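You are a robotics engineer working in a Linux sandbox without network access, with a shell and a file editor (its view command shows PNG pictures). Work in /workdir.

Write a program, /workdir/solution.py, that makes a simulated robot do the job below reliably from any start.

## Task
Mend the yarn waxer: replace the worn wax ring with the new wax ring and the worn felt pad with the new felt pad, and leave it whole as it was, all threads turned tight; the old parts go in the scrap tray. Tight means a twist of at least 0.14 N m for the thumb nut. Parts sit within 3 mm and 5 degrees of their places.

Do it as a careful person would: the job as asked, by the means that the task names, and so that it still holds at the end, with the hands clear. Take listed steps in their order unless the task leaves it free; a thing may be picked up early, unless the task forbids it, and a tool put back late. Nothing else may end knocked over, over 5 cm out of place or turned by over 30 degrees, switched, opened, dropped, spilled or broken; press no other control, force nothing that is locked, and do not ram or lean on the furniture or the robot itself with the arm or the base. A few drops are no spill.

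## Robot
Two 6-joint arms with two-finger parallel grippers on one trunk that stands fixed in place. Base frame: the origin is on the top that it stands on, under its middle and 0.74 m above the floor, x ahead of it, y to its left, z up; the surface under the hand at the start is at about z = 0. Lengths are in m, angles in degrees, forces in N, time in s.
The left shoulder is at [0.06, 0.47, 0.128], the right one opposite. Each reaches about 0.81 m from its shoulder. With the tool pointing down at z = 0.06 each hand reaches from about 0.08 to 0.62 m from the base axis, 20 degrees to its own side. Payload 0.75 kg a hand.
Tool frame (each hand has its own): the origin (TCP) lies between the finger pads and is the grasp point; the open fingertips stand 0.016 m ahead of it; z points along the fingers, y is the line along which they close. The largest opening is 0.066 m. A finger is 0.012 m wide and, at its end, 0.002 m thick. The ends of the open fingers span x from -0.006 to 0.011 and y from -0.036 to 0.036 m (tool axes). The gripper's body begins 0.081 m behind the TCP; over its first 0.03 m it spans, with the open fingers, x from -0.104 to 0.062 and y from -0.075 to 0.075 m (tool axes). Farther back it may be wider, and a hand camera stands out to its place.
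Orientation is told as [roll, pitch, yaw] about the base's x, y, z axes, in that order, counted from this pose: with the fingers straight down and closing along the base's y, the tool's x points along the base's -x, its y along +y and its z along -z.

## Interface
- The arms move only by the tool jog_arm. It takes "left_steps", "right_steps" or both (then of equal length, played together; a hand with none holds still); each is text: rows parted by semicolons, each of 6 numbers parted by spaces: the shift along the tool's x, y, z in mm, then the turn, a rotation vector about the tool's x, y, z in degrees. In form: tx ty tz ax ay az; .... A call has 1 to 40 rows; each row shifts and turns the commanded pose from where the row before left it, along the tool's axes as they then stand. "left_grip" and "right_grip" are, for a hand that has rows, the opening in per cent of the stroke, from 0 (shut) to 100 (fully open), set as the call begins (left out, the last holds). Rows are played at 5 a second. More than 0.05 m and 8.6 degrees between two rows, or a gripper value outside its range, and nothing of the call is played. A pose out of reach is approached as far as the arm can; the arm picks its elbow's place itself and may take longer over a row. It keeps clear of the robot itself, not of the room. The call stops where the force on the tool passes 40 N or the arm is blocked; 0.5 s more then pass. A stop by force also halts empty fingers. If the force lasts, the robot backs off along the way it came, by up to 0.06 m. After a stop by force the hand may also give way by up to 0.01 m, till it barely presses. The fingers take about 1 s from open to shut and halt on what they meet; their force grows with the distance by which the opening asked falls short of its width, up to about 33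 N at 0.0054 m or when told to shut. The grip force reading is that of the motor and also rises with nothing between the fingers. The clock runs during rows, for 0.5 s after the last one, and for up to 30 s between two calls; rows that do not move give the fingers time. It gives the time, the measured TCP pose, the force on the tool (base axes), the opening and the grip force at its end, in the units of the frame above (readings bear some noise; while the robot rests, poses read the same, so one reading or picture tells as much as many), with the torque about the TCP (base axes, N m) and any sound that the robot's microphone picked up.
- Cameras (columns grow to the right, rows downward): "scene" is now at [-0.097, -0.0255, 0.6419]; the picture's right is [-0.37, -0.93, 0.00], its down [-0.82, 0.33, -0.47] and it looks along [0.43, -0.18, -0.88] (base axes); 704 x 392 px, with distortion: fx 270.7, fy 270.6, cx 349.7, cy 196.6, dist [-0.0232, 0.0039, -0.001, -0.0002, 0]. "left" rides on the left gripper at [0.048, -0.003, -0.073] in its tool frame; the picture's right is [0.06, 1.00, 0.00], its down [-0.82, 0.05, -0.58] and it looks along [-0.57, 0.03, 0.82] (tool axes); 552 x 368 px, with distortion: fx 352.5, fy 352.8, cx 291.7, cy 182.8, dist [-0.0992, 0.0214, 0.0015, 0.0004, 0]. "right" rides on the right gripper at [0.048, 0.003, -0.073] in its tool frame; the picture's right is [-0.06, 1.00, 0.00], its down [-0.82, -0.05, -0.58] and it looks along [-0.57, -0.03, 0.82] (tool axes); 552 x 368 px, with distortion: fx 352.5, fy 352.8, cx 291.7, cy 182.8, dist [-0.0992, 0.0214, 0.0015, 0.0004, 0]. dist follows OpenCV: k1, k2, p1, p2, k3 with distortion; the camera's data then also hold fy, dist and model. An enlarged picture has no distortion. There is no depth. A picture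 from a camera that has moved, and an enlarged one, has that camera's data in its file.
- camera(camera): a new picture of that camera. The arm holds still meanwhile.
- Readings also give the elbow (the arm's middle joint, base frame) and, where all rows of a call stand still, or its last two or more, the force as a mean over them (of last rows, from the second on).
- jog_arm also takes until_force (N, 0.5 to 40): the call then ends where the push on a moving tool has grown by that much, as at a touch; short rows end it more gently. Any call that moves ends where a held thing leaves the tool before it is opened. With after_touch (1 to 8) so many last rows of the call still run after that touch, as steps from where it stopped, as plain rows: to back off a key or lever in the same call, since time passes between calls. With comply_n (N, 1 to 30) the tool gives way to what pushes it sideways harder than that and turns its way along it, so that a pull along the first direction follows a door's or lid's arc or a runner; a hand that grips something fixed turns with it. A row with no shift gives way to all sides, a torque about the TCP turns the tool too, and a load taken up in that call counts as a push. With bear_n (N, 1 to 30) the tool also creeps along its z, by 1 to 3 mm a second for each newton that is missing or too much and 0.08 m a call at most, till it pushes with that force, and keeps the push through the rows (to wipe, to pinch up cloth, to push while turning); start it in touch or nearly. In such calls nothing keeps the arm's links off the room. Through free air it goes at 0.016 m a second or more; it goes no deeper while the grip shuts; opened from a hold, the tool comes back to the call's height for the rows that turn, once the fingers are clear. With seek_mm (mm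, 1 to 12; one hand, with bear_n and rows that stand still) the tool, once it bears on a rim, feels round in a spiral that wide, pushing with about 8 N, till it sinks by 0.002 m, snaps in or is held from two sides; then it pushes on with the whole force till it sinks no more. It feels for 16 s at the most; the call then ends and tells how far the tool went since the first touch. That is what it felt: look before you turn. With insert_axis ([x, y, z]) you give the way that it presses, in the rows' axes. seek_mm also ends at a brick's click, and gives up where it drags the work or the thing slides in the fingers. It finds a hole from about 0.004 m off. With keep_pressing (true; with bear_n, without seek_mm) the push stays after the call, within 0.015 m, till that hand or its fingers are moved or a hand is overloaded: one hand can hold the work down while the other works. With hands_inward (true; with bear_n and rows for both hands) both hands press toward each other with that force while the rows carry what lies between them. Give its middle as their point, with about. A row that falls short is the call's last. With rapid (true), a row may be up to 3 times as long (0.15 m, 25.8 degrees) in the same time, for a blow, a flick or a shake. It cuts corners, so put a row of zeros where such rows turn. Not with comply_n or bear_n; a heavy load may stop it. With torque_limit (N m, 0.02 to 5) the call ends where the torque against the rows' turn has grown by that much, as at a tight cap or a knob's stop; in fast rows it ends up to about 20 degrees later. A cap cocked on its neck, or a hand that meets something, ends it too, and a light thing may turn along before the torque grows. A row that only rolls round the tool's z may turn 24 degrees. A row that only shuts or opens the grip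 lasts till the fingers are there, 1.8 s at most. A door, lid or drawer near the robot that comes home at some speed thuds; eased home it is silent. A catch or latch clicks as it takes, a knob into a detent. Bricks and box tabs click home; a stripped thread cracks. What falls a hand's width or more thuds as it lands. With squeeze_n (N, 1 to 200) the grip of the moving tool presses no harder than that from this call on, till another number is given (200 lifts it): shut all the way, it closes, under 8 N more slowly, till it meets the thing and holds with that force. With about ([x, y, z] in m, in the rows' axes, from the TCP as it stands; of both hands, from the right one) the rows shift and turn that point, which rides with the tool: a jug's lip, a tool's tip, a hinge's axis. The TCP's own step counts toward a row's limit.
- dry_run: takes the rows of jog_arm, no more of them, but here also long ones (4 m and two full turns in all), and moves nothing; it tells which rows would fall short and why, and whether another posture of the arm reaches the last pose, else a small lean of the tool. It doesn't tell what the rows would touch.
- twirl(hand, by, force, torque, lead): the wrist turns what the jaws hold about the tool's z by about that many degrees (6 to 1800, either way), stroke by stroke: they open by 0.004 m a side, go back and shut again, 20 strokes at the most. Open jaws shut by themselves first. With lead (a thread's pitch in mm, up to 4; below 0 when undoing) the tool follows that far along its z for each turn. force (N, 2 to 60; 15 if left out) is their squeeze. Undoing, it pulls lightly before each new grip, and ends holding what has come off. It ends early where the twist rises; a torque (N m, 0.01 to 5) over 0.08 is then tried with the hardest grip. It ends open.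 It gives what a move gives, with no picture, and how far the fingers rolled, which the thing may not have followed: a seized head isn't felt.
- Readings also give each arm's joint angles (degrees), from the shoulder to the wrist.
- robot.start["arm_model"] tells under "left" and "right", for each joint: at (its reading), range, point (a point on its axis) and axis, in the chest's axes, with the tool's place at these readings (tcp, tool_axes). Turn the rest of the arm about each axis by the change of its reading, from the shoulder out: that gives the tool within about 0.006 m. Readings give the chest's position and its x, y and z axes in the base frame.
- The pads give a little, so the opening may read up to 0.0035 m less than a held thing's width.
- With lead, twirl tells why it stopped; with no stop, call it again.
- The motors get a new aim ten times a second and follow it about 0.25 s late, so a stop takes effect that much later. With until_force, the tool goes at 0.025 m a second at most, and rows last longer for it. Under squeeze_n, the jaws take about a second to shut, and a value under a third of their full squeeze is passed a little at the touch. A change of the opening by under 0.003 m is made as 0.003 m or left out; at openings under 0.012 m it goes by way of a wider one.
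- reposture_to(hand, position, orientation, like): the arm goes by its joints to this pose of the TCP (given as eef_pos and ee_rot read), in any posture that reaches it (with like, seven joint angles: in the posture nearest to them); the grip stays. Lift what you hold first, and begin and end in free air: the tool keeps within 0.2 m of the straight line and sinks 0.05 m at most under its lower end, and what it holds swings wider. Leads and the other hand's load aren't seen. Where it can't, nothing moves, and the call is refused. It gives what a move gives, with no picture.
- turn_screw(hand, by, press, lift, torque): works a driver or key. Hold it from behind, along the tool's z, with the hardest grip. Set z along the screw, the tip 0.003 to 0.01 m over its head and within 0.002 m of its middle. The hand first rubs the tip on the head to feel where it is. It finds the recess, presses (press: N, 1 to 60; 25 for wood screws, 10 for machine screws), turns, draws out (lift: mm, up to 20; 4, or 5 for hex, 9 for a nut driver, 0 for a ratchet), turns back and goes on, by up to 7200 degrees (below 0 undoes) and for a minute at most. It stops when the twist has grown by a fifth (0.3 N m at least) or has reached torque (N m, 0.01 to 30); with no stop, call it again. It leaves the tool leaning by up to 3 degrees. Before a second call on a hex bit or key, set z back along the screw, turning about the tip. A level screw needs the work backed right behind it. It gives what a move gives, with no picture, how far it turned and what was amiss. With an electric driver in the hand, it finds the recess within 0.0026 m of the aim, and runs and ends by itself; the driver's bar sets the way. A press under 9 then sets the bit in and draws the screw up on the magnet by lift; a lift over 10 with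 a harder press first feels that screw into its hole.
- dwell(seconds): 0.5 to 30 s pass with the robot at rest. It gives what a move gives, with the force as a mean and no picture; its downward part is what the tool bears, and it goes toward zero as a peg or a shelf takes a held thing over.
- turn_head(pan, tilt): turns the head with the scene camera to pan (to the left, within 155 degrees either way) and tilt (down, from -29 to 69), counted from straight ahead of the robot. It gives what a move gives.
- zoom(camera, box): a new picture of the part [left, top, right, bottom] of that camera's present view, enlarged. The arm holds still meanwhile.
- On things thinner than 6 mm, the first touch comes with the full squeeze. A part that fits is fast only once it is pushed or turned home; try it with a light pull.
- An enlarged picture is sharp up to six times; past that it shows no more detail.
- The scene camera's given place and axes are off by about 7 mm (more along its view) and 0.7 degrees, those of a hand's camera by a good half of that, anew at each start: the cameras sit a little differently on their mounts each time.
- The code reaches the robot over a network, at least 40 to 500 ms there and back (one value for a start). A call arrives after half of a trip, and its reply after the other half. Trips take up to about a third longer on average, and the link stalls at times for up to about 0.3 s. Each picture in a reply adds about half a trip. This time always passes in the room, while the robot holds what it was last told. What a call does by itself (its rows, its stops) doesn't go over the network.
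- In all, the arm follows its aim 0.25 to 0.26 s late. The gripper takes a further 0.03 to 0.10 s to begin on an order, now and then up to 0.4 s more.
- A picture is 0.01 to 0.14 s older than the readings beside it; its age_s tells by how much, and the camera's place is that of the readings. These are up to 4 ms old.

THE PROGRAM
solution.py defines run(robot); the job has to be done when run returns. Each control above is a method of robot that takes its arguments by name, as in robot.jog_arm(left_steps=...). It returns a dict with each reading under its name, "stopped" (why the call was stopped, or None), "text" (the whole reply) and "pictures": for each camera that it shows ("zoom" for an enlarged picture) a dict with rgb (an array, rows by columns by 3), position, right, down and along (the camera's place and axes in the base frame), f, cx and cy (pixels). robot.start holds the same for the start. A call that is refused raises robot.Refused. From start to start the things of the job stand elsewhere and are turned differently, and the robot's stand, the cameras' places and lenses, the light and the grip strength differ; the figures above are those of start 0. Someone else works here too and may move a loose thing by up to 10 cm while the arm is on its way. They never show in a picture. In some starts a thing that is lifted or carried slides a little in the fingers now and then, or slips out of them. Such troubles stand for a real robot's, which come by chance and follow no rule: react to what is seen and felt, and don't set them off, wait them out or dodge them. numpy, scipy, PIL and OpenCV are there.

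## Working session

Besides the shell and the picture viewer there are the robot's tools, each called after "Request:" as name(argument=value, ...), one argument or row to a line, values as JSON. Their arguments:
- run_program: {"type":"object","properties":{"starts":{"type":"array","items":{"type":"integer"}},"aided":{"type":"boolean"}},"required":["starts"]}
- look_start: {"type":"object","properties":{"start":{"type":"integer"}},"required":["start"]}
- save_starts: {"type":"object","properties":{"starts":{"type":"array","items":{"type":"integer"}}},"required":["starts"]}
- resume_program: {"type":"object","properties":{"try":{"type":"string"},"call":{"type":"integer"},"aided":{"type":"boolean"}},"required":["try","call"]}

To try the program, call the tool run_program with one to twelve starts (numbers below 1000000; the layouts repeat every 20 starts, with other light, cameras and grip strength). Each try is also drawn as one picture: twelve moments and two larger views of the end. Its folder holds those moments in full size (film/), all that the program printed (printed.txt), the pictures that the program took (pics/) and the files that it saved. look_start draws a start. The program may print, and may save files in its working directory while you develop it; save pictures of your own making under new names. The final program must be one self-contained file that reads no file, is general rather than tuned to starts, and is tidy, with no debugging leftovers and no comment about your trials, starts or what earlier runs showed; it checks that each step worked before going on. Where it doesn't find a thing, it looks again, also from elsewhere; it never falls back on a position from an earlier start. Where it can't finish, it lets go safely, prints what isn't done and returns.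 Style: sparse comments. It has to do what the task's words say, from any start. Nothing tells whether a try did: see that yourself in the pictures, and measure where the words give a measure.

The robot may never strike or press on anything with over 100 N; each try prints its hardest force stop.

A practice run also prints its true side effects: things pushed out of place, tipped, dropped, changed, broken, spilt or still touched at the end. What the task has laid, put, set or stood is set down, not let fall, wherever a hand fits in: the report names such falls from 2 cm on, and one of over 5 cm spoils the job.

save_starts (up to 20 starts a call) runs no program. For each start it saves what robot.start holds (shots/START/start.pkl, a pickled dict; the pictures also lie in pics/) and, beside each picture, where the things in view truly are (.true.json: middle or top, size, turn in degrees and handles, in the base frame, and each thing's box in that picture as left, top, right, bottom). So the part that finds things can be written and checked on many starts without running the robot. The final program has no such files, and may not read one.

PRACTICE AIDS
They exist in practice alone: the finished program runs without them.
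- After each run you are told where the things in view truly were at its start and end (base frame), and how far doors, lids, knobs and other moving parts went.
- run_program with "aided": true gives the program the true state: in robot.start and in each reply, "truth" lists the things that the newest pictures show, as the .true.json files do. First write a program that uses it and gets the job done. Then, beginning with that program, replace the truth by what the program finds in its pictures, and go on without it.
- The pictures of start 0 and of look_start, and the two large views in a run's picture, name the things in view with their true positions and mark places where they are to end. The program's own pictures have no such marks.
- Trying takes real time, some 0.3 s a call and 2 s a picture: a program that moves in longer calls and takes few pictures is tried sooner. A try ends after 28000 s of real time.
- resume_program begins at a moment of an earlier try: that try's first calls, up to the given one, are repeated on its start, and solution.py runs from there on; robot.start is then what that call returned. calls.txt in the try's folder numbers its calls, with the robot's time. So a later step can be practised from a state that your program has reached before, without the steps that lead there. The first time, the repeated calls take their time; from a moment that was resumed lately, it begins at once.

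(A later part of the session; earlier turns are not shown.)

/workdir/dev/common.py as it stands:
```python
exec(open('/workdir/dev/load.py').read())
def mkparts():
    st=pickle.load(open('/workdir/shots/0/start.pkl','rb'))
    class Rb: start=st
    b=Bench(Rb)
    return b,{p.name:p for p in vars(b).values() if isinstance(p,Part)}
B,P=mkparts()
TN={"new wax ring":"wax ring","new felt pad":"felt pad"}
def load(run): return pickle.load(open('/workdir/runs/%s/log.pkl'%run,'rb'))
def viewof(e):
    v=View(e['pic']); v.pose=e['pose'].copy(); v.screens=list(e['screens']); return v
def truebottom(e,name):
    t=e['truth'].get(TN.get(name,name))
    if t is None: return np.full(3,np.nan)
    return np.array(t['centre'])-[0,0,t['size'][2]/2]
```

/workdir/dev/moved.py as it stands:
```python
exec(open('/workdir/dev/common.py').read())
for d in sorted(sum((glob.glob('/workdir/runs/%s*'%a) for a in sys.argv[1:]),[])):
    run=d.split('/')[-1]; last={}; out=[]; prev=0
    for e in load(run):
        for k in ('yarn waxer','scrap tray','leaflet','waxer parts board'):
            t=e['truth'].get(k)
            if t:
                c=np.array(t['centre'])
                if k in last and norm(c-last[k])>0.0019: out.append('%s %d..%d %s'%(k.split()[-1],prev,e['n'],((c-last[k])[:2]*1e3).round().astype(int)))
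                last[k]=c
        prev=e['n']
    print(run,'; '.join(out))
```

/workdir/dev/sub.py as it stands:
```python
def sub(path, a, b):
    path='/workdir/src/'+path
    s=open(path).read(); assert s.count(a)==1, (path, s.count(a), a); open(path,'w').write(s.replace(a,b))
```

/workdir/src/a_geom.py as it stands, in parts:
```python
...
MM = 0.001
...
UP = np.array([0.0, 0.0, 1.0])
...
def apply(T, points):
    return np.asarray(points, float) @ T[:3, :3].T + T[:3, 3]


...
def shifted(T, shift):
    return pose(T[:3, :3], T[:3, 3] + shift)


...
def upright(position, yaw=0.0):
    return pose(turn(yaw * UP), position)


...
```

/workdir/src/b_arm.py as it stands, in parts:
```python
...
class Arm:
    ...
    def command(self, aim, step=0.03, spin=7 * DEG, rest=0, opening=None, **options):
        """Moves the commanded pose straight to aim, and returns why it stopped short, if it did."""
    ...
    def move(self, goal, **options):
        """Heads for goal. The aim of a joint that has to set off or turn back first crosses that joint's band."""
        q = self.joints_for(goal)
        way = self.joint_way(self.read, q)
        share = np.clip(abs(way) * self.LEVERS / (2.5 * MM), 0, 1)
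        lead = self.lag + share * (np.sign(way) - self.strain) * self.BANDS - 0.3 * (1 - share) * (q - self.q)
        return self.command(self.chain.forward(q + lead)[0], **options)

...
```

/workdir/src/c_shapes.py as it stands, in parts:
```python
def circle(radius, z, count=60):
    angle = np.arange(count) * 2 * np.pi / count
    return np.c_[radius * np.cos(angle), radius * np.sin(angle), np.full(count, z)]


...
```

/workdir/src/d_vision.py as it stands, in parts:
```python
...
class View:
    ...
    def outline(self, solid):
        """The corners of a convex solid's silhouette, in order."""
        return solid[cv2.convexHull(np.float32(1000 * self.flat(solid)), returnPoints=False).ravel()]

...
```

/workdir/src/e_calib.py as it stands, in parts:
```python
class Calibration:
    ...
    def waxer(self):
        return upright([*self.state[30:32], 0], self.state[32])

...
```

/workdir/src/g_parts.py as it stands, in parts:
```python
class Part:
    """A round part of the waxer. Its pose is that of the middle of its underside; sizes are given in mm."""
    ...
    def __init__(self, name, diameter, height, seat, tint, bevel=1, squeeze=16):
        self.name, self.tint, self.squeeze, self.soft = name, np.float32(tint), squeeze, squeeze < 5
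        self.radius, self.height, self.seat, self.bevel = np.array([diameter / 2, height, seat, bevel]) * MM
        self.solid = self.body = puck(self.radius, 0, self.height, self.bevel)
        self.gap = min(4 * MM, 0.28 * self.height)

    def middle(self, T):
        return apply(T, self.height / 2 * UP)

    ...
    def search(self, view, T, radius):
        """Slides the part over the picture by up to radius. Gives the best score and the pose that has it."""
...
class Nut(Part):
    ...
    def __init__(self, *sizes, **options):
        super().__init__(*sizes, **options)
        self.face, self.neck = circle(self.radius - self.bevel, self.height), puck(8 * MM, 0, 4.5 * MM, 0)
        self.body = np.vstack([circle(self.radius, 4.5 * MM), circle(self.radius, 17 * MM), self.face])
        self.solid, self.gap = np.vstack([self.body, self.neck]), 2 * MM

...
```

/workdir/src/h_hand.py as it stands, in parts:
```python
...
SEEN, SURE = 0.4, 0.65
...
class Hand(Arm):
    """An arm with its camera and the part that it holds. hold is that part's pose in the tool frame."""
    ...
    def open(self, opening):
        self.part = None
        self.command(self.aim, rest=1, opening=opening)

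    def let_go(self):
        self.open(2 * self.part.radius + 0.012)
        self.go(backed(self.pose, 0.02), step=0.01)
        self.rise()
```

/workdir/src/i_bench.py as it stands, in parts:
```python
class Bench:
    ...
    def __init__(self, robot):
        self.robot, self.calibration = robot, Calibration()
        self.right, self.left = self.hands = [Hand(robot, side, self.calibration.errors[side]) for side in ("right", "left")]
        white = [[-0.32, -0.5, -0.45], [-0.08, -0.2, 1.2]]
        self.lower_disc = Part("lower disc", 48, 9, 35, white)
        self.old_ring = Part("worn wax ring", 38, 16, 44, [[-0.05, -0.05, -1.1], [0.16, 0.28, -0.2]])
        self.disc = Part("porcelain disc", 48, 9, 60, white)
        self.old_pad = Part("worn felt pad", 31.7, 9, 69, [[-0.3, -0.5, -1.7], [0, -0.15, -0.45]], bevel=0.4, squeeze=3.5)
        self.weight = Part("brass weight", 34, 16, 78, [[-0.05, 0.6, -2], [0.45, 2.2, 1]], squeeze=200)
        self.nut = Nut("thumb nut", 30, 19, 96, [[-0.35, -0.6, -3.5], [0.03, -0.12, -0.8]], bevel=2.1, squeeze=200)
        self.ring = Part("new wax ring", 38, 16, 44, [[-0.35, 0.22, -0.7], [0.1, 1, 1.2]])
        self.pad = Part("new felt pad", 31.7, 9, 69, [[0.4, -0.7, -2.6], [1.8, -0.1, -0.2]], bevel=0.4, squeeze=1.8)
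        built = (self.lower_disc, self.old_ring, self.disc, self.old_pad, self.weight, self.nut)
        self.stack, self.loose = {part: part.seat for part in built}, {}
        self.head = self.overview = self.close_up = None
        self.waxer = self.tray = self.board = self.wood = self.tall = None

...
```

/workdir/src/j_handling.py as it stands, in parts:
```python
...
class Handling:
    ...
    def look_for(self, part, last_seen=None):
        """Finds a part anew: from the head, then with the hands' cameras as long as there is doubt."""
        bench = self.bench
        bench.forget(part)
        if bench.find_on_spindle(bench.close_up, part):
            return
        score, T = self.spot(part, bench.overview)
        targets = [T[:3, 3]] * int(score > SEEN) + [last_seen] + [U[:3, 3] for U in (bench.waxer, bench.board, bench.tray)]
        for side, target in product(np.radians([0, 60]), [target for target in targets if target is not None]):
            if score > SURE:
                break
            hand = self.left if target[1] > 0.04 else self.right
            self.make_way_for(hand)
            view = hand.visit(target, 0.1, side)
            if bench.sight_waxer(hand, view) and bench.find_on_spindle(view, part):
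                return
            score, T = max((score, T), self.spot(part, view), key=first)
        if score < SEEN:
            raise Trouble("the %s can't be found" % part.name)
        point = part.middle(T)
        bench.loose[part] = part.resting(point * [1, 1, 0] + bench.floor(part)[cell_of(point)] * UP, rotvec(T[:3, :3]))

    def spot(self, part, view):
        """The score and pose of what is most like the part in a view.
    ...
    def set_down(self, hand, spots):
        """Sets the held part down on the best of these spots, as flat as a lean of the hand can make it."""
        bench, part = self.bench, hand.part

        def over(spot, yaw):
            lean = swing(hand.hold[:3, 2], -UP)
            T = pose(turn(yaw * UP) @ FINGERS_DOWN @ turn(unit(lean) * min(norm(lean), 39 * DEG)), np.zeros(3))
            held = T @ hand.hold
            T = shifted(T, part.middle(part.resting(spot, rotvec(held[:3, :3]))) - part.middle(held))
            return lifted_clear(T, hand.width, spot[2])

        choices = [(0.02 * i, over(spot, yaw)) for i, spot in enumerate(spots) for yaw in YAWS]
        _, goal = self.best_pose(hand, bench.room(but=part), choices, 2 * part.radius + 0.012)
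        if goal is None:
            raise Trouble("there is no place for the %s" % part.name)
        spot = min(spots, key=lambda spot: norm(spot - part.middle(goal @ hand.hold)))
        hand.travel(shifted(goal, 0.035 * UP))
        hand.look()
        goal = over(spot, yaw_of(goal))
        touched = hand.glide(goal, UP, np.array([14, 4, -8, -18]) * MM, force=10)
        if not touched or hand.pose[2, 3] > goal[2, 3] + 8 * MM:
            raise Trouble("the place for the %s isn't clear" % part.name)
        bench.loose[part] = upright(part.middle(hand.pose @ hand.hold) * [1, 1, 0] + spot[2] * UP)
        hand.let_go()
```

```bash
cd /workdir && cat src/f_table.py src/g_parts.py; cat dev/tail.py; cat build.sh; ls dev
```

```text
CELL = 2.5 * MM
CELLS = np.stack(np.meshgrid(np.arange(-0.08, 0.66, CELL), np.arange(-0.62, 0.56, CELL), indexing="ij"), -1)


def cell_of(points):
    index = np.rint((np.asarray(points)[..., :2] - CELLS[0, 0]) / CELL).astype(int)
    return tuple(np.moveaxis(np.clip(index, 0, np.array(CELLS.shape[:2]) - 1), -1, 0))


def cells_in(T, half):
    return (abs((CELLS - T[:2, 3]) @ T[:2, :2]) < half).all(-1)


def cells_near(point, radius):
    return np.linalg.norm(CELLS - point[:2], axis=-1) < radius


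def grown(cells, margin):
    size = 2 * int(round(margin / CELL)) + 1
    return cv2.dilate(np.float32(cells), cv2.getStructuringElement(cv2.MORPH_ELLIPSE, (size, size)))


def ramp(value, zero, one):
    return np.clip((value - zero) / (one - zero), -1, 1)


def greenness(view):
    red, yellow, _ = cv2.split(view.tint)
    return np.minimum((ramp(red, -0.2, -0.3) + ramp(0.6 * yellow - red, 0.2, 0.3)) / 2, ramp(yellow, 0.2, 0.1))


def greyness(view):
    return np.minimum(ramp(view.tint[..., 1], -0.2, -0.3), ramp(view.tint[..., 2], -1.0, -0.8))


def woodness(view):
    red, yellow, light = cv2.split(view.tint)
    return np.minimum(ramp(np.hypot(red + 0.15 * light, yellow + 0.22 * light), 0.22, 0.16), ramp(light, -1.3, -1.1))


def from_above(view, image, z):
    """An image laid over the table's cells at height z, zero where the view doesn't show them."""
    points = np.dstack([CELLS, np.full(CELLS.shape[:2], z)])
    return sample(np.float32(image), view.pixels(points)) * view.shows(points)


def find_rectangle(evidence, half, where=True, yaws=np.arange(-180, 0, 6) * DEG):
    """The pose of the rectangle that is best filled with evidence and bare round about, and its score up to 1."""
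    span = np.arange(-1, 1.001, 1 / int((norm(half) + 0.02) / CELL)) * int((norm(half) + 0.02) / CELL) * CELL
    offsets = np.stack(np.meshgrid(span, span, indexing="ij"), -1)

    def trial(yaw):
        beyond = (abs(offsets @ turn(yaw * UP)[:2, :2]) - half).max(-1)
        inside = np.clip(0.5 - beyond / CELL, 0, 1)
        around = (1 - inside) * (beyond < 0.014)
        kernel = (inside / inside.sum() - around / around.sum()) / 2
        scores = np.where(where, cv2.filter2D(np.float32(evidence), -1, kernel, borderType=cv2.BORDER_CONSTANT), -1)
        best = np.unravel_index(scores.argmax(), scores.shape)
        return scores[best], yaw, best

    _, rough, _ = max(map(trial, yaws))
    score, yaw, best = max(map(trial, rough + np.arange(-3, 4) * DEG))
    return upright([*CELLS[best], 0], yaw), score


def rising_outward(strange):
    """Heights for large unknown things such as the leaflet, which are taken to rise steeply from their near foot."""
    strange = np.uint8(strange & (CELLS[..., 0] > 0.2))
    strange = cv2.morphologyEx(strange, cv2.MORPH_CLOSE, np.ones((7, 7), np.uint8))
    strange = cv2.morphologyEx(strange, cv2.MORPH_OPEN, np.ones((23, 23), np.uint8))
    return np.float32(3 * CELL * np.cumsum(np.cumsum(strange, axis=0) > 0, axis=0))


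def hand_underside(opening):
    """Points on the fingers, the camera and the body of a hand, in its tool frame."""
    points = [grid(0.085, 0.075, TIPS - 0.095, 0.012) - [0.02, 0, 0], grid(0.022, 0.024, TIPS - 0.075) + [0.048, 0, 0]]
    for h in np.arange(0, 0.09, 0.005):
        xs = np.linspace(-1.3 * MM - 0.36 * h, 8.5 * MM + 0.2 * h, 3)
        ys = opening / 2 + np.array([0, 2 * MM + 0.45 * h])
        points.append([[x, side * y, TIPS - h] for x, y, side in product(xs, ys, (1, -1))])
    return np.vstack(points)


class Room:
    """How much room a hand has over a map of heights."""
    MARGINS = np.array([0, 2.5, 5, 10, 15, 20]) * MM

    def __init__(self, heights):
        self.maps = np.dstack([grown(heights, margin) for margin in self.MARGINS])

    def around(self, points):
        """The count of margins that the points keep, for each set of points along the last axis but one."""
        return (self.maps[cell_of(points)] < points[..., 2:] + 4 * MM).all(-2).sum(-1)
class Part:
    """A round part of the waxer. Its pose is that of the middle of its underside; sizes are given in mm."""
    HOLE = 4.3 * MM
    ROUGHNESS = 0.0
    LEANS = [lean * DEG * heading(way * DEG) for lean, step in ((20, 30), (40, 30), (65, 30), (90, 12))
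             for way in range(0, 360, step)]

    def __init__(self, name, diameter, height, seat, tint, bevel=1, squeeze=16):
        self.name, self.tint, self.squeeze, self.soft = name, np.float32(tint), squeeze, squeeze < 5
        self.radius, self.height, self.seat, self.bevel = np.array([diameter / 2, height, seat, bevel]) * MM
        self.solid = self.body = puck(self.radius, 0, self.height, self.bevel)
        self.gap = min(4 * MM, 0.28 * self.height)

    def middle(self, T):
        return apply(T, self.height / 2 * UP)

    def resting(self, spot, lean=np.zeros(3)):
        """The pose in which the part, leaning so, has its middle over spot and its lowest point at spot's height."""
        T = pose(turn(lean), np.zeros(3))
        return shifted(T, spot - self.middle(T) * [1, 1, 0] - apply(T, self.solid)[:, 2].min() * UP)

    def lines(self, view, T):
        """Points and directions along the silhouette, and along the rims of the face that the camera sees."""
        z = self.height * (apply(inv(T), view.pose[:3, 3])[2] > self.height / 2)
        shapes = self.body, circle(self.radius - self.bevel, z), circle(self.HOLE, z), circle(self.HOLE, self.height - z)
        body, face, hole, far_hole = (view.outline(apply(T, shape)) for shape in shapes)
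        return [view.along(body, 60), view.within(face, 30, body), view.within(hole, 20, body),
                view.within(far_hole, 24, hole)]

    def contours(self, view):
        return lambda T, reach: [(ANY_COLOUR, *line) for line in self.lines(view, T)]

    @lru_cache(maxsize=4)
    def likeness(self, view):
        """How well each pixel has the part's colour, from -1 to 1."""
        low, high = self.tint
        beyond = np.max(np.maximum(low - view.tint, view.tint - high) * [1, 1, 0.4], axis=2)
        return np.float32(ramp(beyond, 0.03, -0.03)) * view.clear

    def scores(self, view, T, shifts):
        """How well edges and colour agree with the part at T, for each of these shifts in the picture."""
        uv, normals = view.across(*map(np.vstack, zip(*self.lines(view, T))))
        xx, xy, yy = np.moveaxis(sample(view.edges, uv + shifts), -1, 0)
        edges = xx * normals[:, 0] ** 2 + 2 * xy * normals.prod(1) + yy * normals[:, 1] ** 2
        inner = 0.75 * uv[:48:2] + 0.25 * view.pixels(self.middle(T))
        shown = np.maximum(sample(view.clear, uv + shifts).sum(1), 0.8 * len(uv))
        return edges.sum(1) / shown + 0.3 * sample(self.likeness(view), inner + shifts).mean(1)

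    def search(self, view, T, radius):
        """Slides the part over the picture by up to radius. Gives the best score and the pose that has it."""
        depth = view.depth(self.middle(T))
        reach = radius / depth * view.focal[0]
        step = np.linspace(-reach, reach, 2 * int(np.clip(reach / 1.5, 1, 22)) + 1)
        shifts = np.stack(np.meshgrid(step, step), -1).reshape(-1, 1, 2)
        scores = self.scores(view, T, shifts)
        return scores.max(), shifted(T, view.pose[:3, :2] @ (shifts[scores.argmax(), 0] / view.focal) * depth)

    def fit(self, view, T, guess, shift, height, lean):
        """Fits the part, which is expected at T within these deviations along its own axes. Gives score and pose."""
        axes = np.kron(np.eye(2), T[:3, :3])
        spread = axes @ variances(shift, shift, height, lean, lean, 1e-3) @ axes.T
        reaches = np.maximum([6, 4, 3, 2, 2], self.ROUGHNESS * view.focal[0] / view.depth(self.middle(guess)))
        fit = Fit(view, T, spread, self.contours(view), reaches, twist_to(T, guess))
        return fit.share * self.scores(view, fit.pose, np.zeros((1, 1, 2)))[0], fit.pose

    def find(self, view, poses, radius, *deviations):
        """The score and pose of the best fit within radius of any of these poses."""
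        found = sorted((self.search(view, T, radius) + (T,) for T in poses), key=first, reverse=True)
        return max((self.fit(view, T, guess, *deviations) for _, guess, T in found[:3 + len(poses) // 6]), key=first)


class Nut(Part):
    """A fluted knob with a chamfered top, on a short neck."""
    ROUGHNESS = 1 * MM
    LEANS = Part.LEANS + [np.pi * heading(0)]

    def __init__(self, *sizes, **options):
        super().__init__(*sizes, **options)
        self.face, self.neck = circle(self.radius - self.bevel, self.height), puck(8 * MM, 0, 4.5 * MM, 0)
        self.body = np.vstack([circle(self.radius, 4.5 * MM), circle(self.radius, 17 * MM), self.face])
        self.solid, self.gap = np.vstack([self.body, self.neck]), 2 * MM

    def lines(self, view, T):
        height = apply(inv(T), view.pose[:3, 3])[2]
        shapes = self.body, self.neck, self.face, circle(self.radius, 4.5 * MM), circle(8 * MM, 0), circle(3.3 * MM, 0)
        body, neck, face, underside, end, hole = (view.outline(apply(T, shape)) for shape in shapes)
        rims = [(face, 40)] if height > self.height else [(underside, 30), (end, 20), (hole, 12)] if height < 0 else []
        lines = [view.without(body, 60, neck), view.without(neck, 30, body)]
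        return lines + [view.within(rim, count, body) for rim, count in rims]


def waxer_contours(view, stack):
    """The plate's outline, and those of the porcelain discs and the nut where they stand out from what is behind.

    The plate's near sides mirror the table, so they are left out.
    """
    mixes = {"plate": GREEN, "disc": WHITE, "nut": BLACK}
    alike = {"plate": (), "disc": ("disc",), "nut": ("weight", "pad", "ring")}
    bodies = [("plate", PLATE)] + [(part.name.split()[-1], part.body + height * UP) for part, height in stack.items()]
    posts = [puck(0.012, PLATE_TOP, 0.065, 0) + [side * 0.085, 0, 0] for side in (1, -1)] + [SPINDLE]

    def at(T, reach):
        outlines = [view.outline(apply(T, solid)) for _, solid in bodies]
        corners, found = [view.flat(outline) for outline in outlines], []
        for i, (kind, _) in enumerate(bodies):
            if kind in mixes:
                points, directions = view.along(outlines[i], 200 if kind == "plate" else 60)
                hiding = corners[i + 1:] + [corners[k] for k in range(i) if bodies[k][0] in alike[kind]]
                hiding += [view.flat(view.outline(apply(T, post))) for post in posts if kind == "plate"]
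                shown = apply(inv(T), points)[:, 2] > 11 * MM
                for other in hiding:
                    shown &= ~view.covered(points, other, reach + 2)
                found.append((mixes[kind], points[shown], directions[shown]))
        return found
    return at


def rough_twist(view, T, spread, stack):
    """The twist from T, within about spread, that best puts the plate on green and the parts and the table off it."""
    solids = [SPINDLE] + [part.body + height * UP for part, height in stack.items()]
    level = grid(*(PLATE_HALF + 0.016), PLATE_TOP, 0.008)
    for solid in solids:
        level = level[~view.covered(apply(T, level), view.flat(view.outline(apply(T, solid))), 0)]
    rims = np.vstack([circle(0.85 * part.radius, height + part.height, 30) for part, height in stack.items()])
    signs = np.r_[np.where((abs(level[:, :2]) < PLATE_HALF).all(1), 1, -1), -np.ones(len(rims))]
    points = np.vstack([level, rims]) @ T[:3, :3].T
    green = cv2.GaussianBlur(np.float32(greenness(view)), (0, 0), 2) * view.clear
    random, mean, spread = np.random.default_rng(0), np.zeros(6), 2 * spread
    for count in (1200, 400, 300, 300, 300):
        twists = random.multivariate_normal(mean, 1.5 * spread, count)
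        placed = points @ turn(twists[:, 3:]).transpose(0, 2, 1) + twists[:, None, :3] + T[:3, 3]
        best = twists[np.argsort(sample(green, view.pixels(placed)) @ signs)[-25:]]
        mean, spread = best.mean(0), np.cov(best.T)
    return mean


# ---- development logging, not part of the solution ----
import pickle as _pickle, traceback as _tb, time as _time, sys as _sys
np.set_printoptions(precision=1, suppress=True, linewidth=200)
_LOG, _CMDS = [], []
_OUT = open("log.txt", "w")
def _say(*a): print(*a, file=_OUT, flush=True)
class _Spy:
    def __init__(s, robot): s.r, s.start, s.Refused, s.n, s.truth = robot, robot.start, robot.Refused, 0, {}; s.keep(robot.start); s.last = robot.start
    def keep(s, reply):
        for t in reply.get("truth") or []:
            if "centre" in t: s.truth[t["name"] + (" L" if t["name"] == "porcelain disc" and abs(t["centre"][2] - .039) < .002 else "")] = t
    def __getattr__(s, name):
        def call(**k):
            s.n += 1
            if s.n > _MAXN: raise RuntimeError("too many calls")
            reply = getattr(s.r, name)(**k); s.keep(reply); s.last = reply
            if name == "jog_arm":
                side = "right" if "right_steps" in k else "left"
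                rows = np.array([r.split() for r in k[side + "_steps"].split(";")], float)
                _say("   #%d %s" % (s.n, side[0]), rows.sum(0), {a: round(b, 2) for a, b in k.items() if "steps" not in a} or "", "p", np.array(reply[side + "_eef_pos"]) * 1e3,
                     "F", np.array(reply[side + "_ft_force"]), "tz %.2f w %.1f/%.1f" % (reply[side + "_wrist_torque"][2], reply[side + "_gripper_width"] * 1e3, reply[side + "_gripper_force"]),
                     ("STOP " + reply["stopped"].split("):")[-1].split(";")[0][:60]) if reply["stopped"] else "", "".join(" SOUND " + l for l in reply["text"].split("\n") if "sound" in l.lower() or "heard" in l.lower()))
            if name in ("camera", "zoom"): s.pic = list(reply["pictures"].values())[0]; s.picn = s.n; _say("   #%d" % s.n, name, k)
            return reply
        return call
_MAXN = globals().get("_MAXN", 1300)
def _wrap(cls, name, after=None):
    f = getattr(cls, name)
    def g(self, *a, **k):
        if not after: _say(name, *[getattr(x, "name", getattr(x, "side", "")) for x in a], *["%s %.2f" % i for i in k.items() if isinstance(i[1], float)], "(after #%d)" % _SPY.n)
        r = f(self, *a, **k)
        if after: after(self, r, *a, **k)
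        return r
    setattr(cls, name, g)
_vinit = View.__init__
def _vinit2(self, picture):
    _vinit(self, picture); self.pic, self.n, self.truth = picture, _SPY.n, dict(_SPY.truth)
View.__init__ = _vinit2
def _entry(view, **k):
    _LOG.append(dict(n=view.n, pic=view.pic, pose=view.pose, screens=list(view.screens), truth=view.truth, **k))
def _true(view, part):
    t = view.truth.get({"new wax ring": "wax ring", "new felt pad": "felt pad"}.get(part.name, part.name))
    return np.array(t["centre"]) if t else np.full(3, np.nan)
def _find(self, r, view, poses, radius, *dev):
    how = _sys._getframe(2).f_code.co_name
    _say("  find[%d]" % view.n, how, self.name, len(poses), "score %.2f" % r[0], "at", r[1][:3, 3] * 1e3, "moved", (r[1] - poses[0])[:3, 3] * 1e3, "tilt %.0f" % np.degrees(tilt_of(r[1])), "-true", (self.middle(r[1]) - _true(view, self)) * 1e3)
    _entry(view, kind="part", how=how, name=self.name, T=poses[0], poses=poses, radius=radius, dev=dev, fit=r[1], score=r[0], hands={h.side: (h.pose, h.width, getattr(h.part, "name", None)) for h in _JOB.hands})
def _sight(self, r, view, camera):
    t = view.truth.get("yarn waxer")
    _say("  waxer[%d]" % view.n, r, "share %.2f" % Fit(view, self.waxer, variances([.3 * MM] * 3, [.1 * DEG] * 3), waxer_contours(view, self.stack), (2, 2)).share if r else "", *((self.waxer[:3, 3] * 1e3, "tilt %.2f" % np.degrees(tilt_of(self.waxer)), "-true", (self.waxer[:2, 3] - t["centre"][:2]) * 1e3 if t else "") if r else ()))
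    _entry(view, kind="waxer", ok=r, T=self.waxer if r else self.calibration.waxer, stack={p.name: h for p, h in self.stack.items()})
def _survey(self, r):
    _say("  survey", r, *((self.tray[:2, 3] * 1e3, self.board[:2, 3] * 1e3) if self.tray is not None else ()))
    _entry(self.overview, kind="survey", ok=r, T=self.waxer, tray=self.tray, board=self.board, wood=self.wood, tall=self.tall)
def _tray(self, r, view):
    t = view.truth.get("scrap tray")
    _say("  tray[%d]" % view.n, r, self.tray[:2, 3] * 1e3, "-true", (self.tray[:2, 3] - t["centre"][:2]) * 1e3 if t else "")
    _entry(view, kind="tray", ok=r, T=self.tray, waxer=self.waxer)
def _move(self, r, goal, **k):
    _say("        miss", twist_to(goal, self.pose)[:3] * 1e3, "lag", np.degrees(self.lag)[:5].round(2).tolist(), "s", self.strain[:5])
_cmd = Arm.command
def _cmd2(self, aim, **k):
    q0, a0 = self.q, self.chain.solve(self.aim, self.q); r = _cmd(self, aim, **k)
    _CMDS.append((_SPY.n, self.side, q0, a0, self.chain.solve(aim, self.q), self.q, k, r, self.force, getattr(getattr(self, "part", None), "name", None)))
    return r
Arm.command = _cmd2
_wrap(Arm, "move", _move); _wrap(Part, "find", _find); _wrap(Bench, "sight", _sight); _wrap(Bench, "survey", _survey); _wrap(Bench, "sight_tray", _tray)
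for _c in (Handling, Job):
    for _n in [n for n, f in vars(_c).items() if callable(f) and n[0] != "_" and n not in ("grasp", "best_pose", "over_spindle", "plan_grasp", "holder", "make_way_for", "held_height", "manage", "free_spots", "stroke_middle")]: _wrap(_c, _n)
_init = Job.__init__
def _init2(self, robot):
    global _JOB
    _JOB = self; _init(self, robot)
Job.__init__ = _init2
_tinit = Trouble.__init__
def _tinit2(self, *a):
    _tinit(self, *a); _say("TROUBLE", *a, "(after #%d)" % _SPY.n)
Trouble.__init__ = _tinit2
_run = run
def run(robot):
    global _SPY
    _SPY = _Spy(robot)
    for side in ("left", "right"):
        if side not in _SPY.start["pictures"]:
            _SPY.start = dict(_SPY.start, pictures=dict(_SPY.start["pictures"], **robot.camera(camera=side)["pictures"]))
    t0 = _time.time(); c0 = _time.process_time()
    try: _run(_SPY)
    except Exception: _say(_tb.format_exc()); print(_tb.format_exc().strip().split("\n")[-1][-200:], "after", _SPY.n)
    _say("real %.0f cpu %.0f" % (_time.time() - t0, _time.process_time() - c0))
    _pickle.dump(_LOG, open("log.pkl", "wb")); _pickle.dump(_CMDS, open("cmds.pkl", "wb"))
#!/bin/bash
cd /workdir
python3 - "$@" <<'P'
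import glob,sys
s="\n\n".join(open(f).read().strip("\n")+"\n" for f in sorted(glob.glob("src/*.py")))
if "final" not in sys.argv:
    for f in sys.argv[1:]: s+="\n\n"+open(f).read()
    s+=open("dev/tail.py").read()
open("solution.py","w").write(s);compile(s,"s","exec");print(len(s.splitlines()),"lines")
P
arm1.py
bench.py
brief.sh
common.py
crop.py
e1.py
e10.py
e2.py
e3.py
e4.py
e5.py
e6.py
e7.py
e8.py
e9.py
err.pkl
f1.py
f2.py
feltfit.py
fing.py
first.py
geo.py
lib0.py
load.py
mont.py
moved.py
nutc.py
nutfit.py
nutv.py
reach.py
s1.py
s2.py
show.sh
sub.py
t1.py
t2.py
t3.py
t4.py
t5.py
t6.py
t_open.py
t_servo.py
tail.py
tight.py
v1.py
v2.py
v3.py
v4.py
v5.py
v6.py
vis0.py
wfit.py
x_bear.py
x_creep.py
x_mid.py
x_screw.py
x_seek.py
x_t.py
```

```bash
cd /workdir && python3 dev/moved.py 043 | head -60; cat dev/show.sh; cat dev/brief.sh
```

```text
043_start19 tray 169..177 [-5  2]; waxer 282..296 [ 6 -6]
043_start20 tray 176..184 [-2  2]
043_start21 tray 178..188 [5 5]
043_start22 waxer 20..121 [-1 -2]; tray 198..207 [-3  7]; waxer 307..322 [-7 -4]
043_start23 tray 178..188 [ 6 -3]
043_start24 tray 168..176 [-6  3]
043_start25 tray 188..196 [-3  1]
043_start8 tray 198..206 [-2  4]
#!/bin/bash
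# show.sh RUN FROM TO : log lines between two call numbers, compacted
python3 - "$@" <<'P'
import sys,re
L=open('/workdir/runs/%s/log.txt'%sys.argv[1]).read().replace('\n        miss',' miss').split('\n')
a,b=int(sys.argv[2]),int(sys.argv[3]);n=0
for l in L:
    m=re.match(r'   #(\d+)',l)
    if m:n=int(m.group(1))
    if a<=n<=b and not l.startswith(('  File','    ','Trace')):
        if len(sys.argv)<5: l=re.sub(r' lag .*','',l)
        l=re.sub(r'\s+',' ',l).replace('[ ','[').replace('. ',' ').replace("'",'').replace('until_force','uf').replace('right_grip','g').replace('left_grip','g').replace('squeeze_n','sq').replace('stopped in row','row').replace('the force on the tool changed by as much as was asked','touch')
        print(l[:230])
P
#!/bin/bash
# brief.sh RUN [pattern]
grep -E "${2:-^  (find|waxer|survey|tray)|^real|TROUBLE|SOUND}" /workdir/runs/$1/log.txt | sed -E 's/ +/ /g; s/\[ /[/g; s/ \]/]/g; s/\. / /g; s/\.\]/]/g' | cut -c1-200
```

```bash
cd /workdir && dev/show.sh 043_start19 166 178; echo; dev/show.sh 043_start19 284 297; echo; dev/show.sh 043_start22 310 322
```

```text
 #166 camera {camera: right}
 find[166] measure_hold worn felt pad 15 score 0.72 at [259 -345 141.7] moved [1.1 0.7 -2.1] tilt 7 -true [9.5 1.7 -4.8]
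 find[166] measure_hold worn felt pad 1 score 0.70 at [258.4 -345.4 142.7] moved [0.5 0.4 -1.1] tilt 5 -true [9.1 1.4 -3.8]
 tray[166] True [342.5 -295 ] -true [8.5 -0 ]
set_down right (after #166)
 #167 r [-120.4 -6.1 -0.1 1.9 5.4 -27.9] p [337.6 -278.5 152.1] F [-3.5 -2.9 -2.2] tz 0.00 w 29.2/3.1 miss [-0.7 -2.9 -4 ]
 #168 r [-10.9 0.2 95.8 0.4 -0.4 -0.2] {uf: 20} p [338.3 -274.6 58.5] F [0.4 1.3 2.1] tz -0.01 w 29.2/2.8 miss [-0.3 1.5 -1 ]
 #169 camera {camera: right}
 find[169] measure_hold worn felt pad 15 score 0.85 at [344.7 -267.7 38 ] moved [0.2 0 -0.2] tilt 1 -true [7.7 1.3 -3.5]
 find[169] measure_hold worn felt pad 1 score 0.86 at [344.7 -267.7 38.1] moved [0.2 0 -0.2] tilt 0 -true [7.7 1.3 -3.4]
 #170 r [0 -4.3 20 -0.1 0.4 0.8] {uf: 10} p [339.7 -278 38.9] F [-0.2 -1.2 1.7] tz -0.04 w 29.2/2.5 miss [1.1 -1.9 0.3]
 #171 r [-2.9 3.4 10 -0.2 0.2 -0.2] {uf: 10} p [339.2 -275.9 30.1] F [0.7 0.1 2.2] tz 0.00 w 29.2/3.2 miss [0.6 0.3 1.4]
 #172 r [-0.9 -0.1 13.4 -0.1 0.1 0.2] {uf: 10} p [339.3 -275.5 21.5] F [1.8 0.9 3 ] tz 0.03 w 29.2/3.3 STOP touch miss [0.6 0.8 4.8]
 #173 r [0 0 0 0 0 0.] {g: 66.11} p [337.7 -277.1 21.9] F [0.5 0.3 0.6] tz 0.02 w 43.2/0.1 
 #174 r [-0.8 0.1 -25.9 0.2 -0.6 -0 ] p [336.6 -276.2 41.6] F [-0.4 0.7 -3.3] tz 0.01 w 43.2/0.1 miss [-1.9 -0.9 -0.3]
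 #175 r [14.8 3.5 -113.9 -0.1 -0.1 -0.1] p [337.2 -275.8 154.2] F [0.1 -0.2 -3.2] tz -0.03 w 43.2/0.1 miss [0.9 0 -2 ]
scrap worn felt pad (after #175)
look_into_tray (after #175)
 #176 r [118 15.4 10.4 -2.1 -5.1 28.3] {g: 100.0} p [248.8 -350.4 163.2] F [3.2 3.1 0.4] tz -0.02 w 66.0/0.2 miss [0 1.5 3.9]
 #177 camera {camera: right}
 tray[177] True [337.5 -292.5] -true [8.5 0.5]
 find[177] identify worn felt pad 3 score 0.91 at [339.1 -267.6 5.4] moved [-7.5 1.9 1.4] tilt 0 -true [7.1 0.4 0.9]
 find[177] identify worn felt pad 66 score 0.93 at [338.8 -267.7 5.8] moved [-7.8 0.3 -1.5] tilt 2 -true [6.9 0.2 1.3]
scrap worn wax ring (after #177)
fetch worn wax ring (after #177)
take_hold right worn wax ring (after #177)
look_at_waxer right (after #177)
 #178 r [-140.7 208.9 4 2.4 1.4 -41.4] {g: 100.0} p [177.8 -107.9 155.3] F [-0.9 -4.8 -2.3] tz -0.04 w 66.0/0.0 miss [3.5 -1.1 -4.3]

 #284 r [-1 1.3 7.8 -0.2 0.3 0.2] {uf: 12} p [196.7 -37.4 133.9] F [1.1 2.8 2.8] tz 0.04 w 47.2/14.5 miss [0.4 0.3 1.1]
 #285 r [-0 0.3 7.2 -0.1 0.5 0.2] {uf: 12} p [196.1 -38 128.1] F [0.2 0.6 2.8] tz 0.02 w 47.2/14.2 miss [-0.2 -0.4 -0.8]
slide right (after #285)
 #286 r [-1.1 -0.6 10.6 -0.1 -0.2 0.1] {uf: 12} p [196.5 -37.9 118.3] F [1.4 1 2.2] tz -0.01 w 47.2/14.7 miss [0.2 -0.3 0.8]
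 #287 r [-0.9 -0 11.4 -0.1 -0 -0 ] {uf: 12} p [197.9 -38.3 109.4] F [0.4 -2.8 8 ] tz 0.02 w 47.2/15.0 miss [1.6 -0.7 2.6]
lower right (after #287)
slide right (after #287)
 #288 r [-0.8 1.2 11.8 -0 0.1 0 ] {uf: 10} p [197.7 -38.9 95.6] F [1.5 -0.5 3.2] tz 0.01 w 47.2/14.7 miss [1.3 -1.3 -1.9]
 #289 r [-1.4 1.2 9.9 -0 -0.1 0 ] {uf: 10} p [198 -38.9 85.1] F [0.6 -3.1 4.7] tz 0.02 w 47.2/14.6 miss [1.6 -1.3 -0.6]
 #290 r [-1.4 1.4 11.3 -0 -0.2 -0 ] {uf: 10} p [197.9 -38.5 76.7] F [1 -5.6 9.7] tz 0.01 w 47.2/14.8 miss [1.5 -0.9 2.9]
 #291 r [-1.1 1.1 14.8 0 -0.4 -0.1] {uf: 10} p [199.5 -34.5 67 ] F [2.8 -2.7 12 ] tz -0.05 w 47.2/14.7 miss [3 3.2 5.4]
 #292 r [0 0 0 0 0 0.] {g: 90.77} p [193 -34.5 57.9] F [1.1 -0.2 1.5] tz 0.00 w 60.2/0.3 
 #293 r [-3.6 0.8 -34.1 -0 -2 -0.1] p [192 -35.1 71.8] F [1 -0.3 -10.4] tz 0.03 w 60.2/0.1 miss [-0.8 -0.6 -6.2]
 #294 r [5.5 1.7 -84 -0.1 0 -0.3] p [190.8 -33.8 160.4] F [-0.2 0.7 -2.9] tz -0.01 w 60.0/0.1 miss [-1.1 1.4 4.7]
install porcelain disc (after #294)
height_seen porcelain disc (after #294)
look_at_waxer right (after #294)
 #295 r [76.3 -5 8.7 -0.4 0.3 1 ] {g: 100.0} p [173.7 -106.4 162.7] F [1.3 6.2 1 ] tz 0.02 w 66.0/0.1 miss [-0.3 0.2 3.1]
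 #296 camera {camera: right}
 waxer[296] True share 0.98 [203.8 -37.7 -0 ] tilt 0.00 -true [6.8 -1.7]
 find[296] find_on_spindle porcelain disc 16 score 0.78 at [204 -37.4 59.3] moved [0.2 0.3 -0.7] tilt 0 -true [7 -1.3 -1.2]
install new felt pad (after #296)
fetch new felt pad (after #296)
pick left new felt pad (after #296)
 #297 r [129.6 -331.7 -48.1 -3.2 -0.5 72.7] p [287.5 -468.9 203.8] F [-2.5 0.2 -2.3] tz 0.00 w 66.0/0.0 miss [-3.2 -0.7 -6.7]

 #310 r [-0.4 -0.4 10.7 -0.2 1.1 0 ] {uf: 12} p [309.4 -89.7 129.8] F [0 0 0.8] tz -0.01 w 47.3/14.2 miss [-1.6 -0 1.2]
slide right (after #310)
 #311 r [-1.3 -2.2 12 0.3 0.2 0.1] {uf: 12} p [310.4 -88.8 121.4] F [1.4 0.9 1.4] tz -0.02 w 47.3/14.3 miss [-0.6 0.9 3.2]
 #312 r [0.1 -1.4 14.8 0.1 0.3 0.2] {uf: 12} p [309.7 -89.1 109.8] F [-1.9 -1 6.1] tz -0.03 w 47.3/14.4 miss [-1.3 0.6 3.2]
lower right (after #312)
slide right (after #312)
 #313 r [-0.4 -1.5 9.6 0 0.1 0.1] {uf: 10} p [309.3 -89.8 97.9] F [-1.4 -0.7 3.5] tz -0.02 w 47.3/14.2 miss [-1.7 -0.1 -2.3]
 #314 r [-1.3 -1.4 7.3 -0.1 -0.2 0.1] {uf: 10} p [309.1 -89.7 89.9] F [-1.7 -0.9 3 ] tz -0.01 w 47.3/14.5 miss [-2 0 -0.6]
 #315 r [-1.3 -1.7 8.9 -0.1 -0.3 0.2] {uf: 10} p [309.5 -89.4 81.6] F [-3.5 -1.1 4.6] tz -0.04 w 47.3/14.4 miss [-1.6 0.3 0.7]
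 #316 r [-0.8 -1.7 10.2 0 -0.4 0.3] {uf: 10} p [310.8 -87.9 73.4] F [-2.5 0.3 9.5] tz 0.02 w 47.3/15.0 miss [-0.4 1.9 2.2]
 #317 r [1.2 -1.6 11.8 0.2 0.5 0.2] {uf: 10} p [311.7 -86.7 67.7] F [-1.6 1.8 13 ] tz 0.02 w 47.3/15.0 miss [0.5 3.1 6.2]
 #318 r [0 0 0 0 0 0.] {g: 90.77} p [316 -92 60.2] F [-1.3 1.2 3.8] tz 0.02 w 60.1/0.2 
 #319 r [-4 1.1 -34 -0.1 -1.8 -0.1] p [315.1 -92.5 72.2] F [-1.1 0.3 -10.1] tz -0.04 w 60.1/0.5 miss [-0.9 -0.8 -8 ]
 #320 r [3.3 2.2 -83.2 -0.1 0 -0.3] p [317.7 -92.4 159.4] F [1 0.7 -3 ] tz 0.00 w 60.1/0.1 miss [2.8 -0 4 ]
install porcelain disc (after #320)
height_seen porcelain disc (after #320)
look_at_waxer right (after #320)
 #321 r [78.4 3.8 6.8 -0.1 -0.6 -0.7] {g: 100.0} p [270.6 -152.6 161.8] F [4 4.2 1.5] tz 0.03 w 66.0/0.0 miss [1.3 -1.4 2.7]
 #322 camera {camera: right}
 waxer[322] True share 0.98 [302.1 -93.5 -0 ] tilt 0.00 -true [4.1 -0.5]
 find[322] find_on_spindle porcelain disc 16 score 0.82 at [302.1 -93.3 59.7] moved [0.1 0.1 -0.3] tilt 0 -true [4.1 -0.3 -0.8]
install new felt pad (after #322)
fetch new felt pad (after #322)
pick left new felt pad (after #322)
```

```bash
cd /workdir && cat > dev/holds.py <<'E'
import re,glob,sys
for f in sorted(glob.glob('/workdir/runs/04*/log.txt')+glob.glob('/workdir/runs/039*/log.txt')):
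    L=[l for l in open(f) if 'measure_hold' in l]
    for a,b in zip(L[::2],L[1::2]):
        sa,sb=(float(re.search(r'score (\S+)',x).group(1)) for x in (a,b))
        if sa>sb+0.12:
            c=lambda x: re.sub(r'\s+',' ',x[x.index('moved'):]).strip()
            print(f.split('/')[-2], re.search(r'\[(\d+)\]',a).group(1), a.split('measure_hold ')[1].split(' 15 ')[0], 'slid %.2f kept %.2f'%(sa,sb), c(a),'|',c(b)[c(b).index('-true'):])
E
python3 dev/holds.py
```

```text
039_start10 159 worn felt pad slid 0.82 kept 0.66 moved [ 1.4 2.8 -7.1] tilt 30 -true [-0.1 3.7 -5.3] | -true [-1.1 1.4 -1. ]
039_start10 165 worn felt pad slid 0.90 kept 0.73 moved [-0.2 -2.2 4.1] tilt 24 -true [ 0.3 1.2 -2.1] | -true [ 0.5 1.6 -6.1]
039_start12 276 new wax ring slid 1.04 kept 0.91 moved [-0. 0.8 -0.1] tilt 4 -true [-4.5 5. -0.6] | -true [-4.4 5.2 -0.4]
039_start18 159 worn felt pad slid 0.89 kept 0.66 moved [ 0.7 0.7 -4.1] tilt 6 -true [-2.5 -2.1 -1.8] | -true [-3.2 -2.4 -0.5]
039_start4 262 worn wax ring slid 0.73 kept 0.60 moved [ 0.2 0.1 -0. ] tilt 5 -true [ 0.9 0.9 -0.2] | -true [ 1.1 0.9 -0.2]
039_start5 191 worn felt pad slid 0.73 kept 0.53 moved [ 0.9 1.8 -3.6] tilt 6 -true [-1.6 2. -2.2] | -true [-2.3 1.6 -0.6]
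039_start5 258 worn wax ring slid 1.09 kept 0.93 moved [0.1 0.3 0.1] tilt 5 -true [-3.6 0.5 0.6] | -true [-3.4 0.8 0.5]
039_start6 213 worn felt pad slid 0.65 kept 0.23 moved [ 0.8 0.9 -7.5] tilt 8 -true [ 3.5 -0.1 -2.5] | -true [ 3.9 -2.4 4. ]
039_start6 272 worn wax ring slid 0.93 kept 0.78 moved [0.2 0.1 0.1] tilt 5 -true [-0.9 0.2 0.2] | -true [-0.5 0.4 0. ]
039_start7 272 worn wax ring slid 0.78 kept 0.53 moved [ 1.2 -0.1 4.9] tilt 24 -true [-6.9 -5.8 -0.6] | -true [-6.7 -6.9 -4.1]
042_start11 202 worn wax ring slid 0.96 kept 0.83 moved [0.1 0. 0.3] tilt 6 -true [-5.3 -1.9 -0.1] | -true [-4.9 -1.7 -0.3]
042_start14 186 worn felt pad slid 0.89 kept 0.50 moved [ 5.6 2.9 -3.6] tilt 4 -true [ 1.9 1.9 -3. ] | -true [-1.7 -0.4 0.1]
042_start14 401 new felt pad slid 0.96 kept 0.68 moved [0.7 1.5 4.7] tilt 15 -true [-2.7 -1.7 -0.9] | -true [-1.9 0. -5.4]
042_start16 173 worn felt pad slid 0.70 kept 0.56 moved [ 6. 0.1 -5.6] tilt 32 -true [15. 2.1 -9.1] | -true [12.1 2.5 -4.1]
042_start16 362 brass weight slid 0.34 kept 0.09 moved [-1.3 -0.3 -9.1] tilt 26 -true [11.1 -2.2 11.8] | -true [10.3 -0.8 21.8]
042_start19 287 new wax ring slid 1.04 kept 0.90 moved [-0.3 0. 0.6] tilt 4 -true [1.8 7.8 0.8] | -true [1.8 7.8 0.8]
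043_start20 252 new wax ring slid 1.01 kept 0.87 moved [-0.2 1.4 0.8] tilt 3 -true [ 2.9 0.5 -1.7] | -true [ 2.9 0.6 -1.8]
043_start20 339 new felt pad slid 0.77 kept 0.41 moved [-0. 0.6 -6.2] tilt 32 -true [ 1.7 0.6 -5. ] | -true [-0.6 -0.2 -0.5]
043_start20 344 new felt pad slid 0.80 kept 0.66 moved [-0.1 1.3 1.6] tilt 9 -true [ 4.6 -2.7 -3.9] | -true [ 4.7 -3.4 -6.1]
043_start20 375 new felt pad slid 0.78 kept 0.54 moved [0.8 2.7 2.4] tilt 18 -true [ 3.3 5.3 -3.3] | -true [ 4.3 6.1 -6. ]
043_start21 171 worn felt pad slid 0.86 kept 0.65 moved [ 0.9 1.5 -4.7] tilt 7 -true [ 3.7 0.5 -4.1] | -true [ 2.8 -0.5 -1.5]
043_start21 178 worn felt pad slid 0.75 kept 0.59 moved [ 0.3 6.5 -6.2] tilt 31 -true [ 1.5 4.9 -10.1] | -true [ 1.2 1. -3.9]
043_start21 211 worn wax ring slid 0.96 kept 0.82 moved [ 0.1 -0.2 0.2] tilt 4 -true [ 1.5 -1.8 0.7] | -true [ 1.7 -2. 0.6]
043_start22 192 worn felt pad slid 0.74 kept 0.54 moved [-0. 0.4 -4.2] tilt 7 -true [ 6.1 0.8 -3.5] | -true [ 5.7 -0.4 -0.6]
043_start22 198 worn felt pad slid 0.89 kept 0.70 moved [ 3.3 2.4 -6.6] tilt 7 -true [ 8.2 1. -9.2] | -true [ 5.2 -0.9 -2.2]
043_start23 208 worn wax ring slid 0.82 kept 0.69 moved [ 0.2 -0.1 -0.1] tilt 5 -true [ 2.6 1.1 -0. ] | -true [ 2.7 1. -0.1]
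043_start23 358 new felt pad slid 1.05 kept 0.87 moved [0.2 0.2 1.3] tilt 7 -true [ 1.9 -1.5 -2.1] | -true [ 1.7 -1.5 -1.8]
043_start24 162 worn felt pad slid 0.93 kept 0.70 moved [ 0.9 2.9 -3.8] tilt 7 -true [-1.9 1.9 -3.2] | -true [-2.5 1.1 -1.5]
043_start24 202 worn wax ring slid 1.00 kept 0.86 moved [0.1 0.1 0.1] tilt 3 -true [-1.4 -0.1 -0.5] | -true [-1.3 0.1 -0.7]
043_start8 192 worn felt pad slid 1.00 kept 0.85 moved [ 0.4 0.2 -3.6] tilt 6 -true [-0.5 6.6 -3.4] | -true [-0.7 6.2 -2.6]
```

```bash
cd /workdir && grep -n "def let_go" -A6 src/h_hand.py && grep -n "kept\[0\]" src/h_hand.py && cat dev/sub.py && ls runs | tail -3
```

```text
169:    def let_go(self):
170-        self.open(2 * self.part.radius + 0.012)
171-        self.go(backed(self.pose, 0.02), step=0.01)
172-        self.rise()
57:        score, T = slid if slid[0] > kept[0] + 0.12 else kept
def sub(path, a, b):
    path='/workdir/src/'+path
    s=open(path).read(); assert s.count(a)==1, (path, s.count(a), a); open(path,'w').write(s.replace(a,b))
043_start24
043_start25
043_start8
```

```bash
cd /workdir && rm -rf old/src_ctx_c && cp -r src old/src_ctx_c && python3 - <<'E'
exec(open('/workdir/dev/sub.py').read())
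sub('h_hand.py','''    def let_go(self):
        self.open(2 * self.part.radius + 0.012)
''','''    def let_go(self):
        """Takes back any push first, or the hand would spring as it opens."""
        self.command(self.read)
        self.strain = np.zeros(6)
        self.open(2 * self.part.radius + 0.012)
''')
sub('h_hand.py','''        score, T = slid if slid[0] > kept[0] + 0.12 else kept
''','''        score, T = slid if slid[0] > kept[0] + (0.4 if part.faint else 0.12) else kept
''')
sub('g_parts.py','''    """A round part of the waxer. Its pose is that of the middle of its underside; sizes are given in mm."""
''','''    """A round part of the waxer. Its pose is that of the middle of its underside; sizes are given in mm.

    tint bounds its colour. A faint part has a side that hardly shows against the tray.
    """
''')
sub('g_parts.py','''    def __init__(self, name, diameter, height, seat, tint, bevel=1, squeeze=16):
        self.name, self.tint, self.squeeze, self.soft = name, np.float32(tint), squeeze, squeeze < 5
''','''    def __init__(self, name, diameter, height, seat, tint, bevel=1, squeeze=16, faint=False):
        self.name, self.tint, self.faint = name, np.float32(tint), faint
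        self.squeeze, self.soft = squeeze, squeeze < 5
''')
sub('i_bench.py','''        self.old_pad = Part("worn felt pad", 31.7, 9, 69, [[-0.3, -0.5, -1.7], [0, -0.15, -0.45]], bevel=0.4, squeeze=3.5)
''','''        self.old_pad = Part("worn felt pad", 31.7, 9, 69, [[-0.3, -0.5, -1.7], [0, -0.15, -0.45]], 0.4, 3.5, faint=True)
''')
sub('j_handling.py','''        bench.loose[part] = upright(part.middle(hand.pose @ hand.hold) * [1, 1, 0] + spot[2] * UP)
        hand.let_go()''','''        bench.loose[part] = upright(part.middle(hand.pose @ hand.hold) * [1, 1, 0] + spot[2] * UP)
        if part.soft:  # Felt yields till the fingertips bear, and these would drag the tray along as they open.
            hand.move(shifted(hand.pose, 2 * MM * UP))
        hand.let_go()''')
E
awk 'length>120{print FILENAME": "FNR": "length}' src/*.py; ./build.sh
```

```text
src/g_parts.py: 29: 121
src/i_bench.py: 10: 125
src/j_handling.py: 47: 123
1771 lines
```

```bash
cd /workdir && python3 - <<'E'
exec(open('/workdir/dev/sub.py').read())
sub('g_parts.py','''        shapes = self.body, circle(self.radius - self.bevel, z), circle(self.HOLE, z), circle(self.HOLE, self.height - z)
        body, face, hole, far_hole = (view.outline(apply(T, shape)) for shape in shapes)
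''','''        rims = circle(self.radius - self.bevel, z), circle(self.HOLE, z), circle(self.HOLE, self.height - z)
        body, face, hole, far_hole = (view.outline(apply(T, shape)) for shape in (self.body, *rims))
''')
sub('i_bench.py','''        self.right, self.left = self.hands = [Hand(robot, side, self.calibration.errors[side]) for side in ("right", "left")]
''','''        self.hands = [Hand(robot, side, self.calibration.errors[side]) for side in ("right", "left")]
        self.right, self.left = self.hands
''')
sub('j_handling.py','''        targets = [T[:3, 3]] * int(score > SEEN) + [last_seen] + [U[:3, 3] for U in (bench.waxer, bench.board, bench.tray)]
''','''        targets = [T[:3, 3] if score > SEEN else None, last_seen]
        targets += [place[:3, 3] for place in (bench.waxer, bench.board, bench.tray)]
''')
E
awk 'length>120{print FILENAME": "FNR": "length}' src/*.py; ./build.sh
```

```text
1773 lines
```

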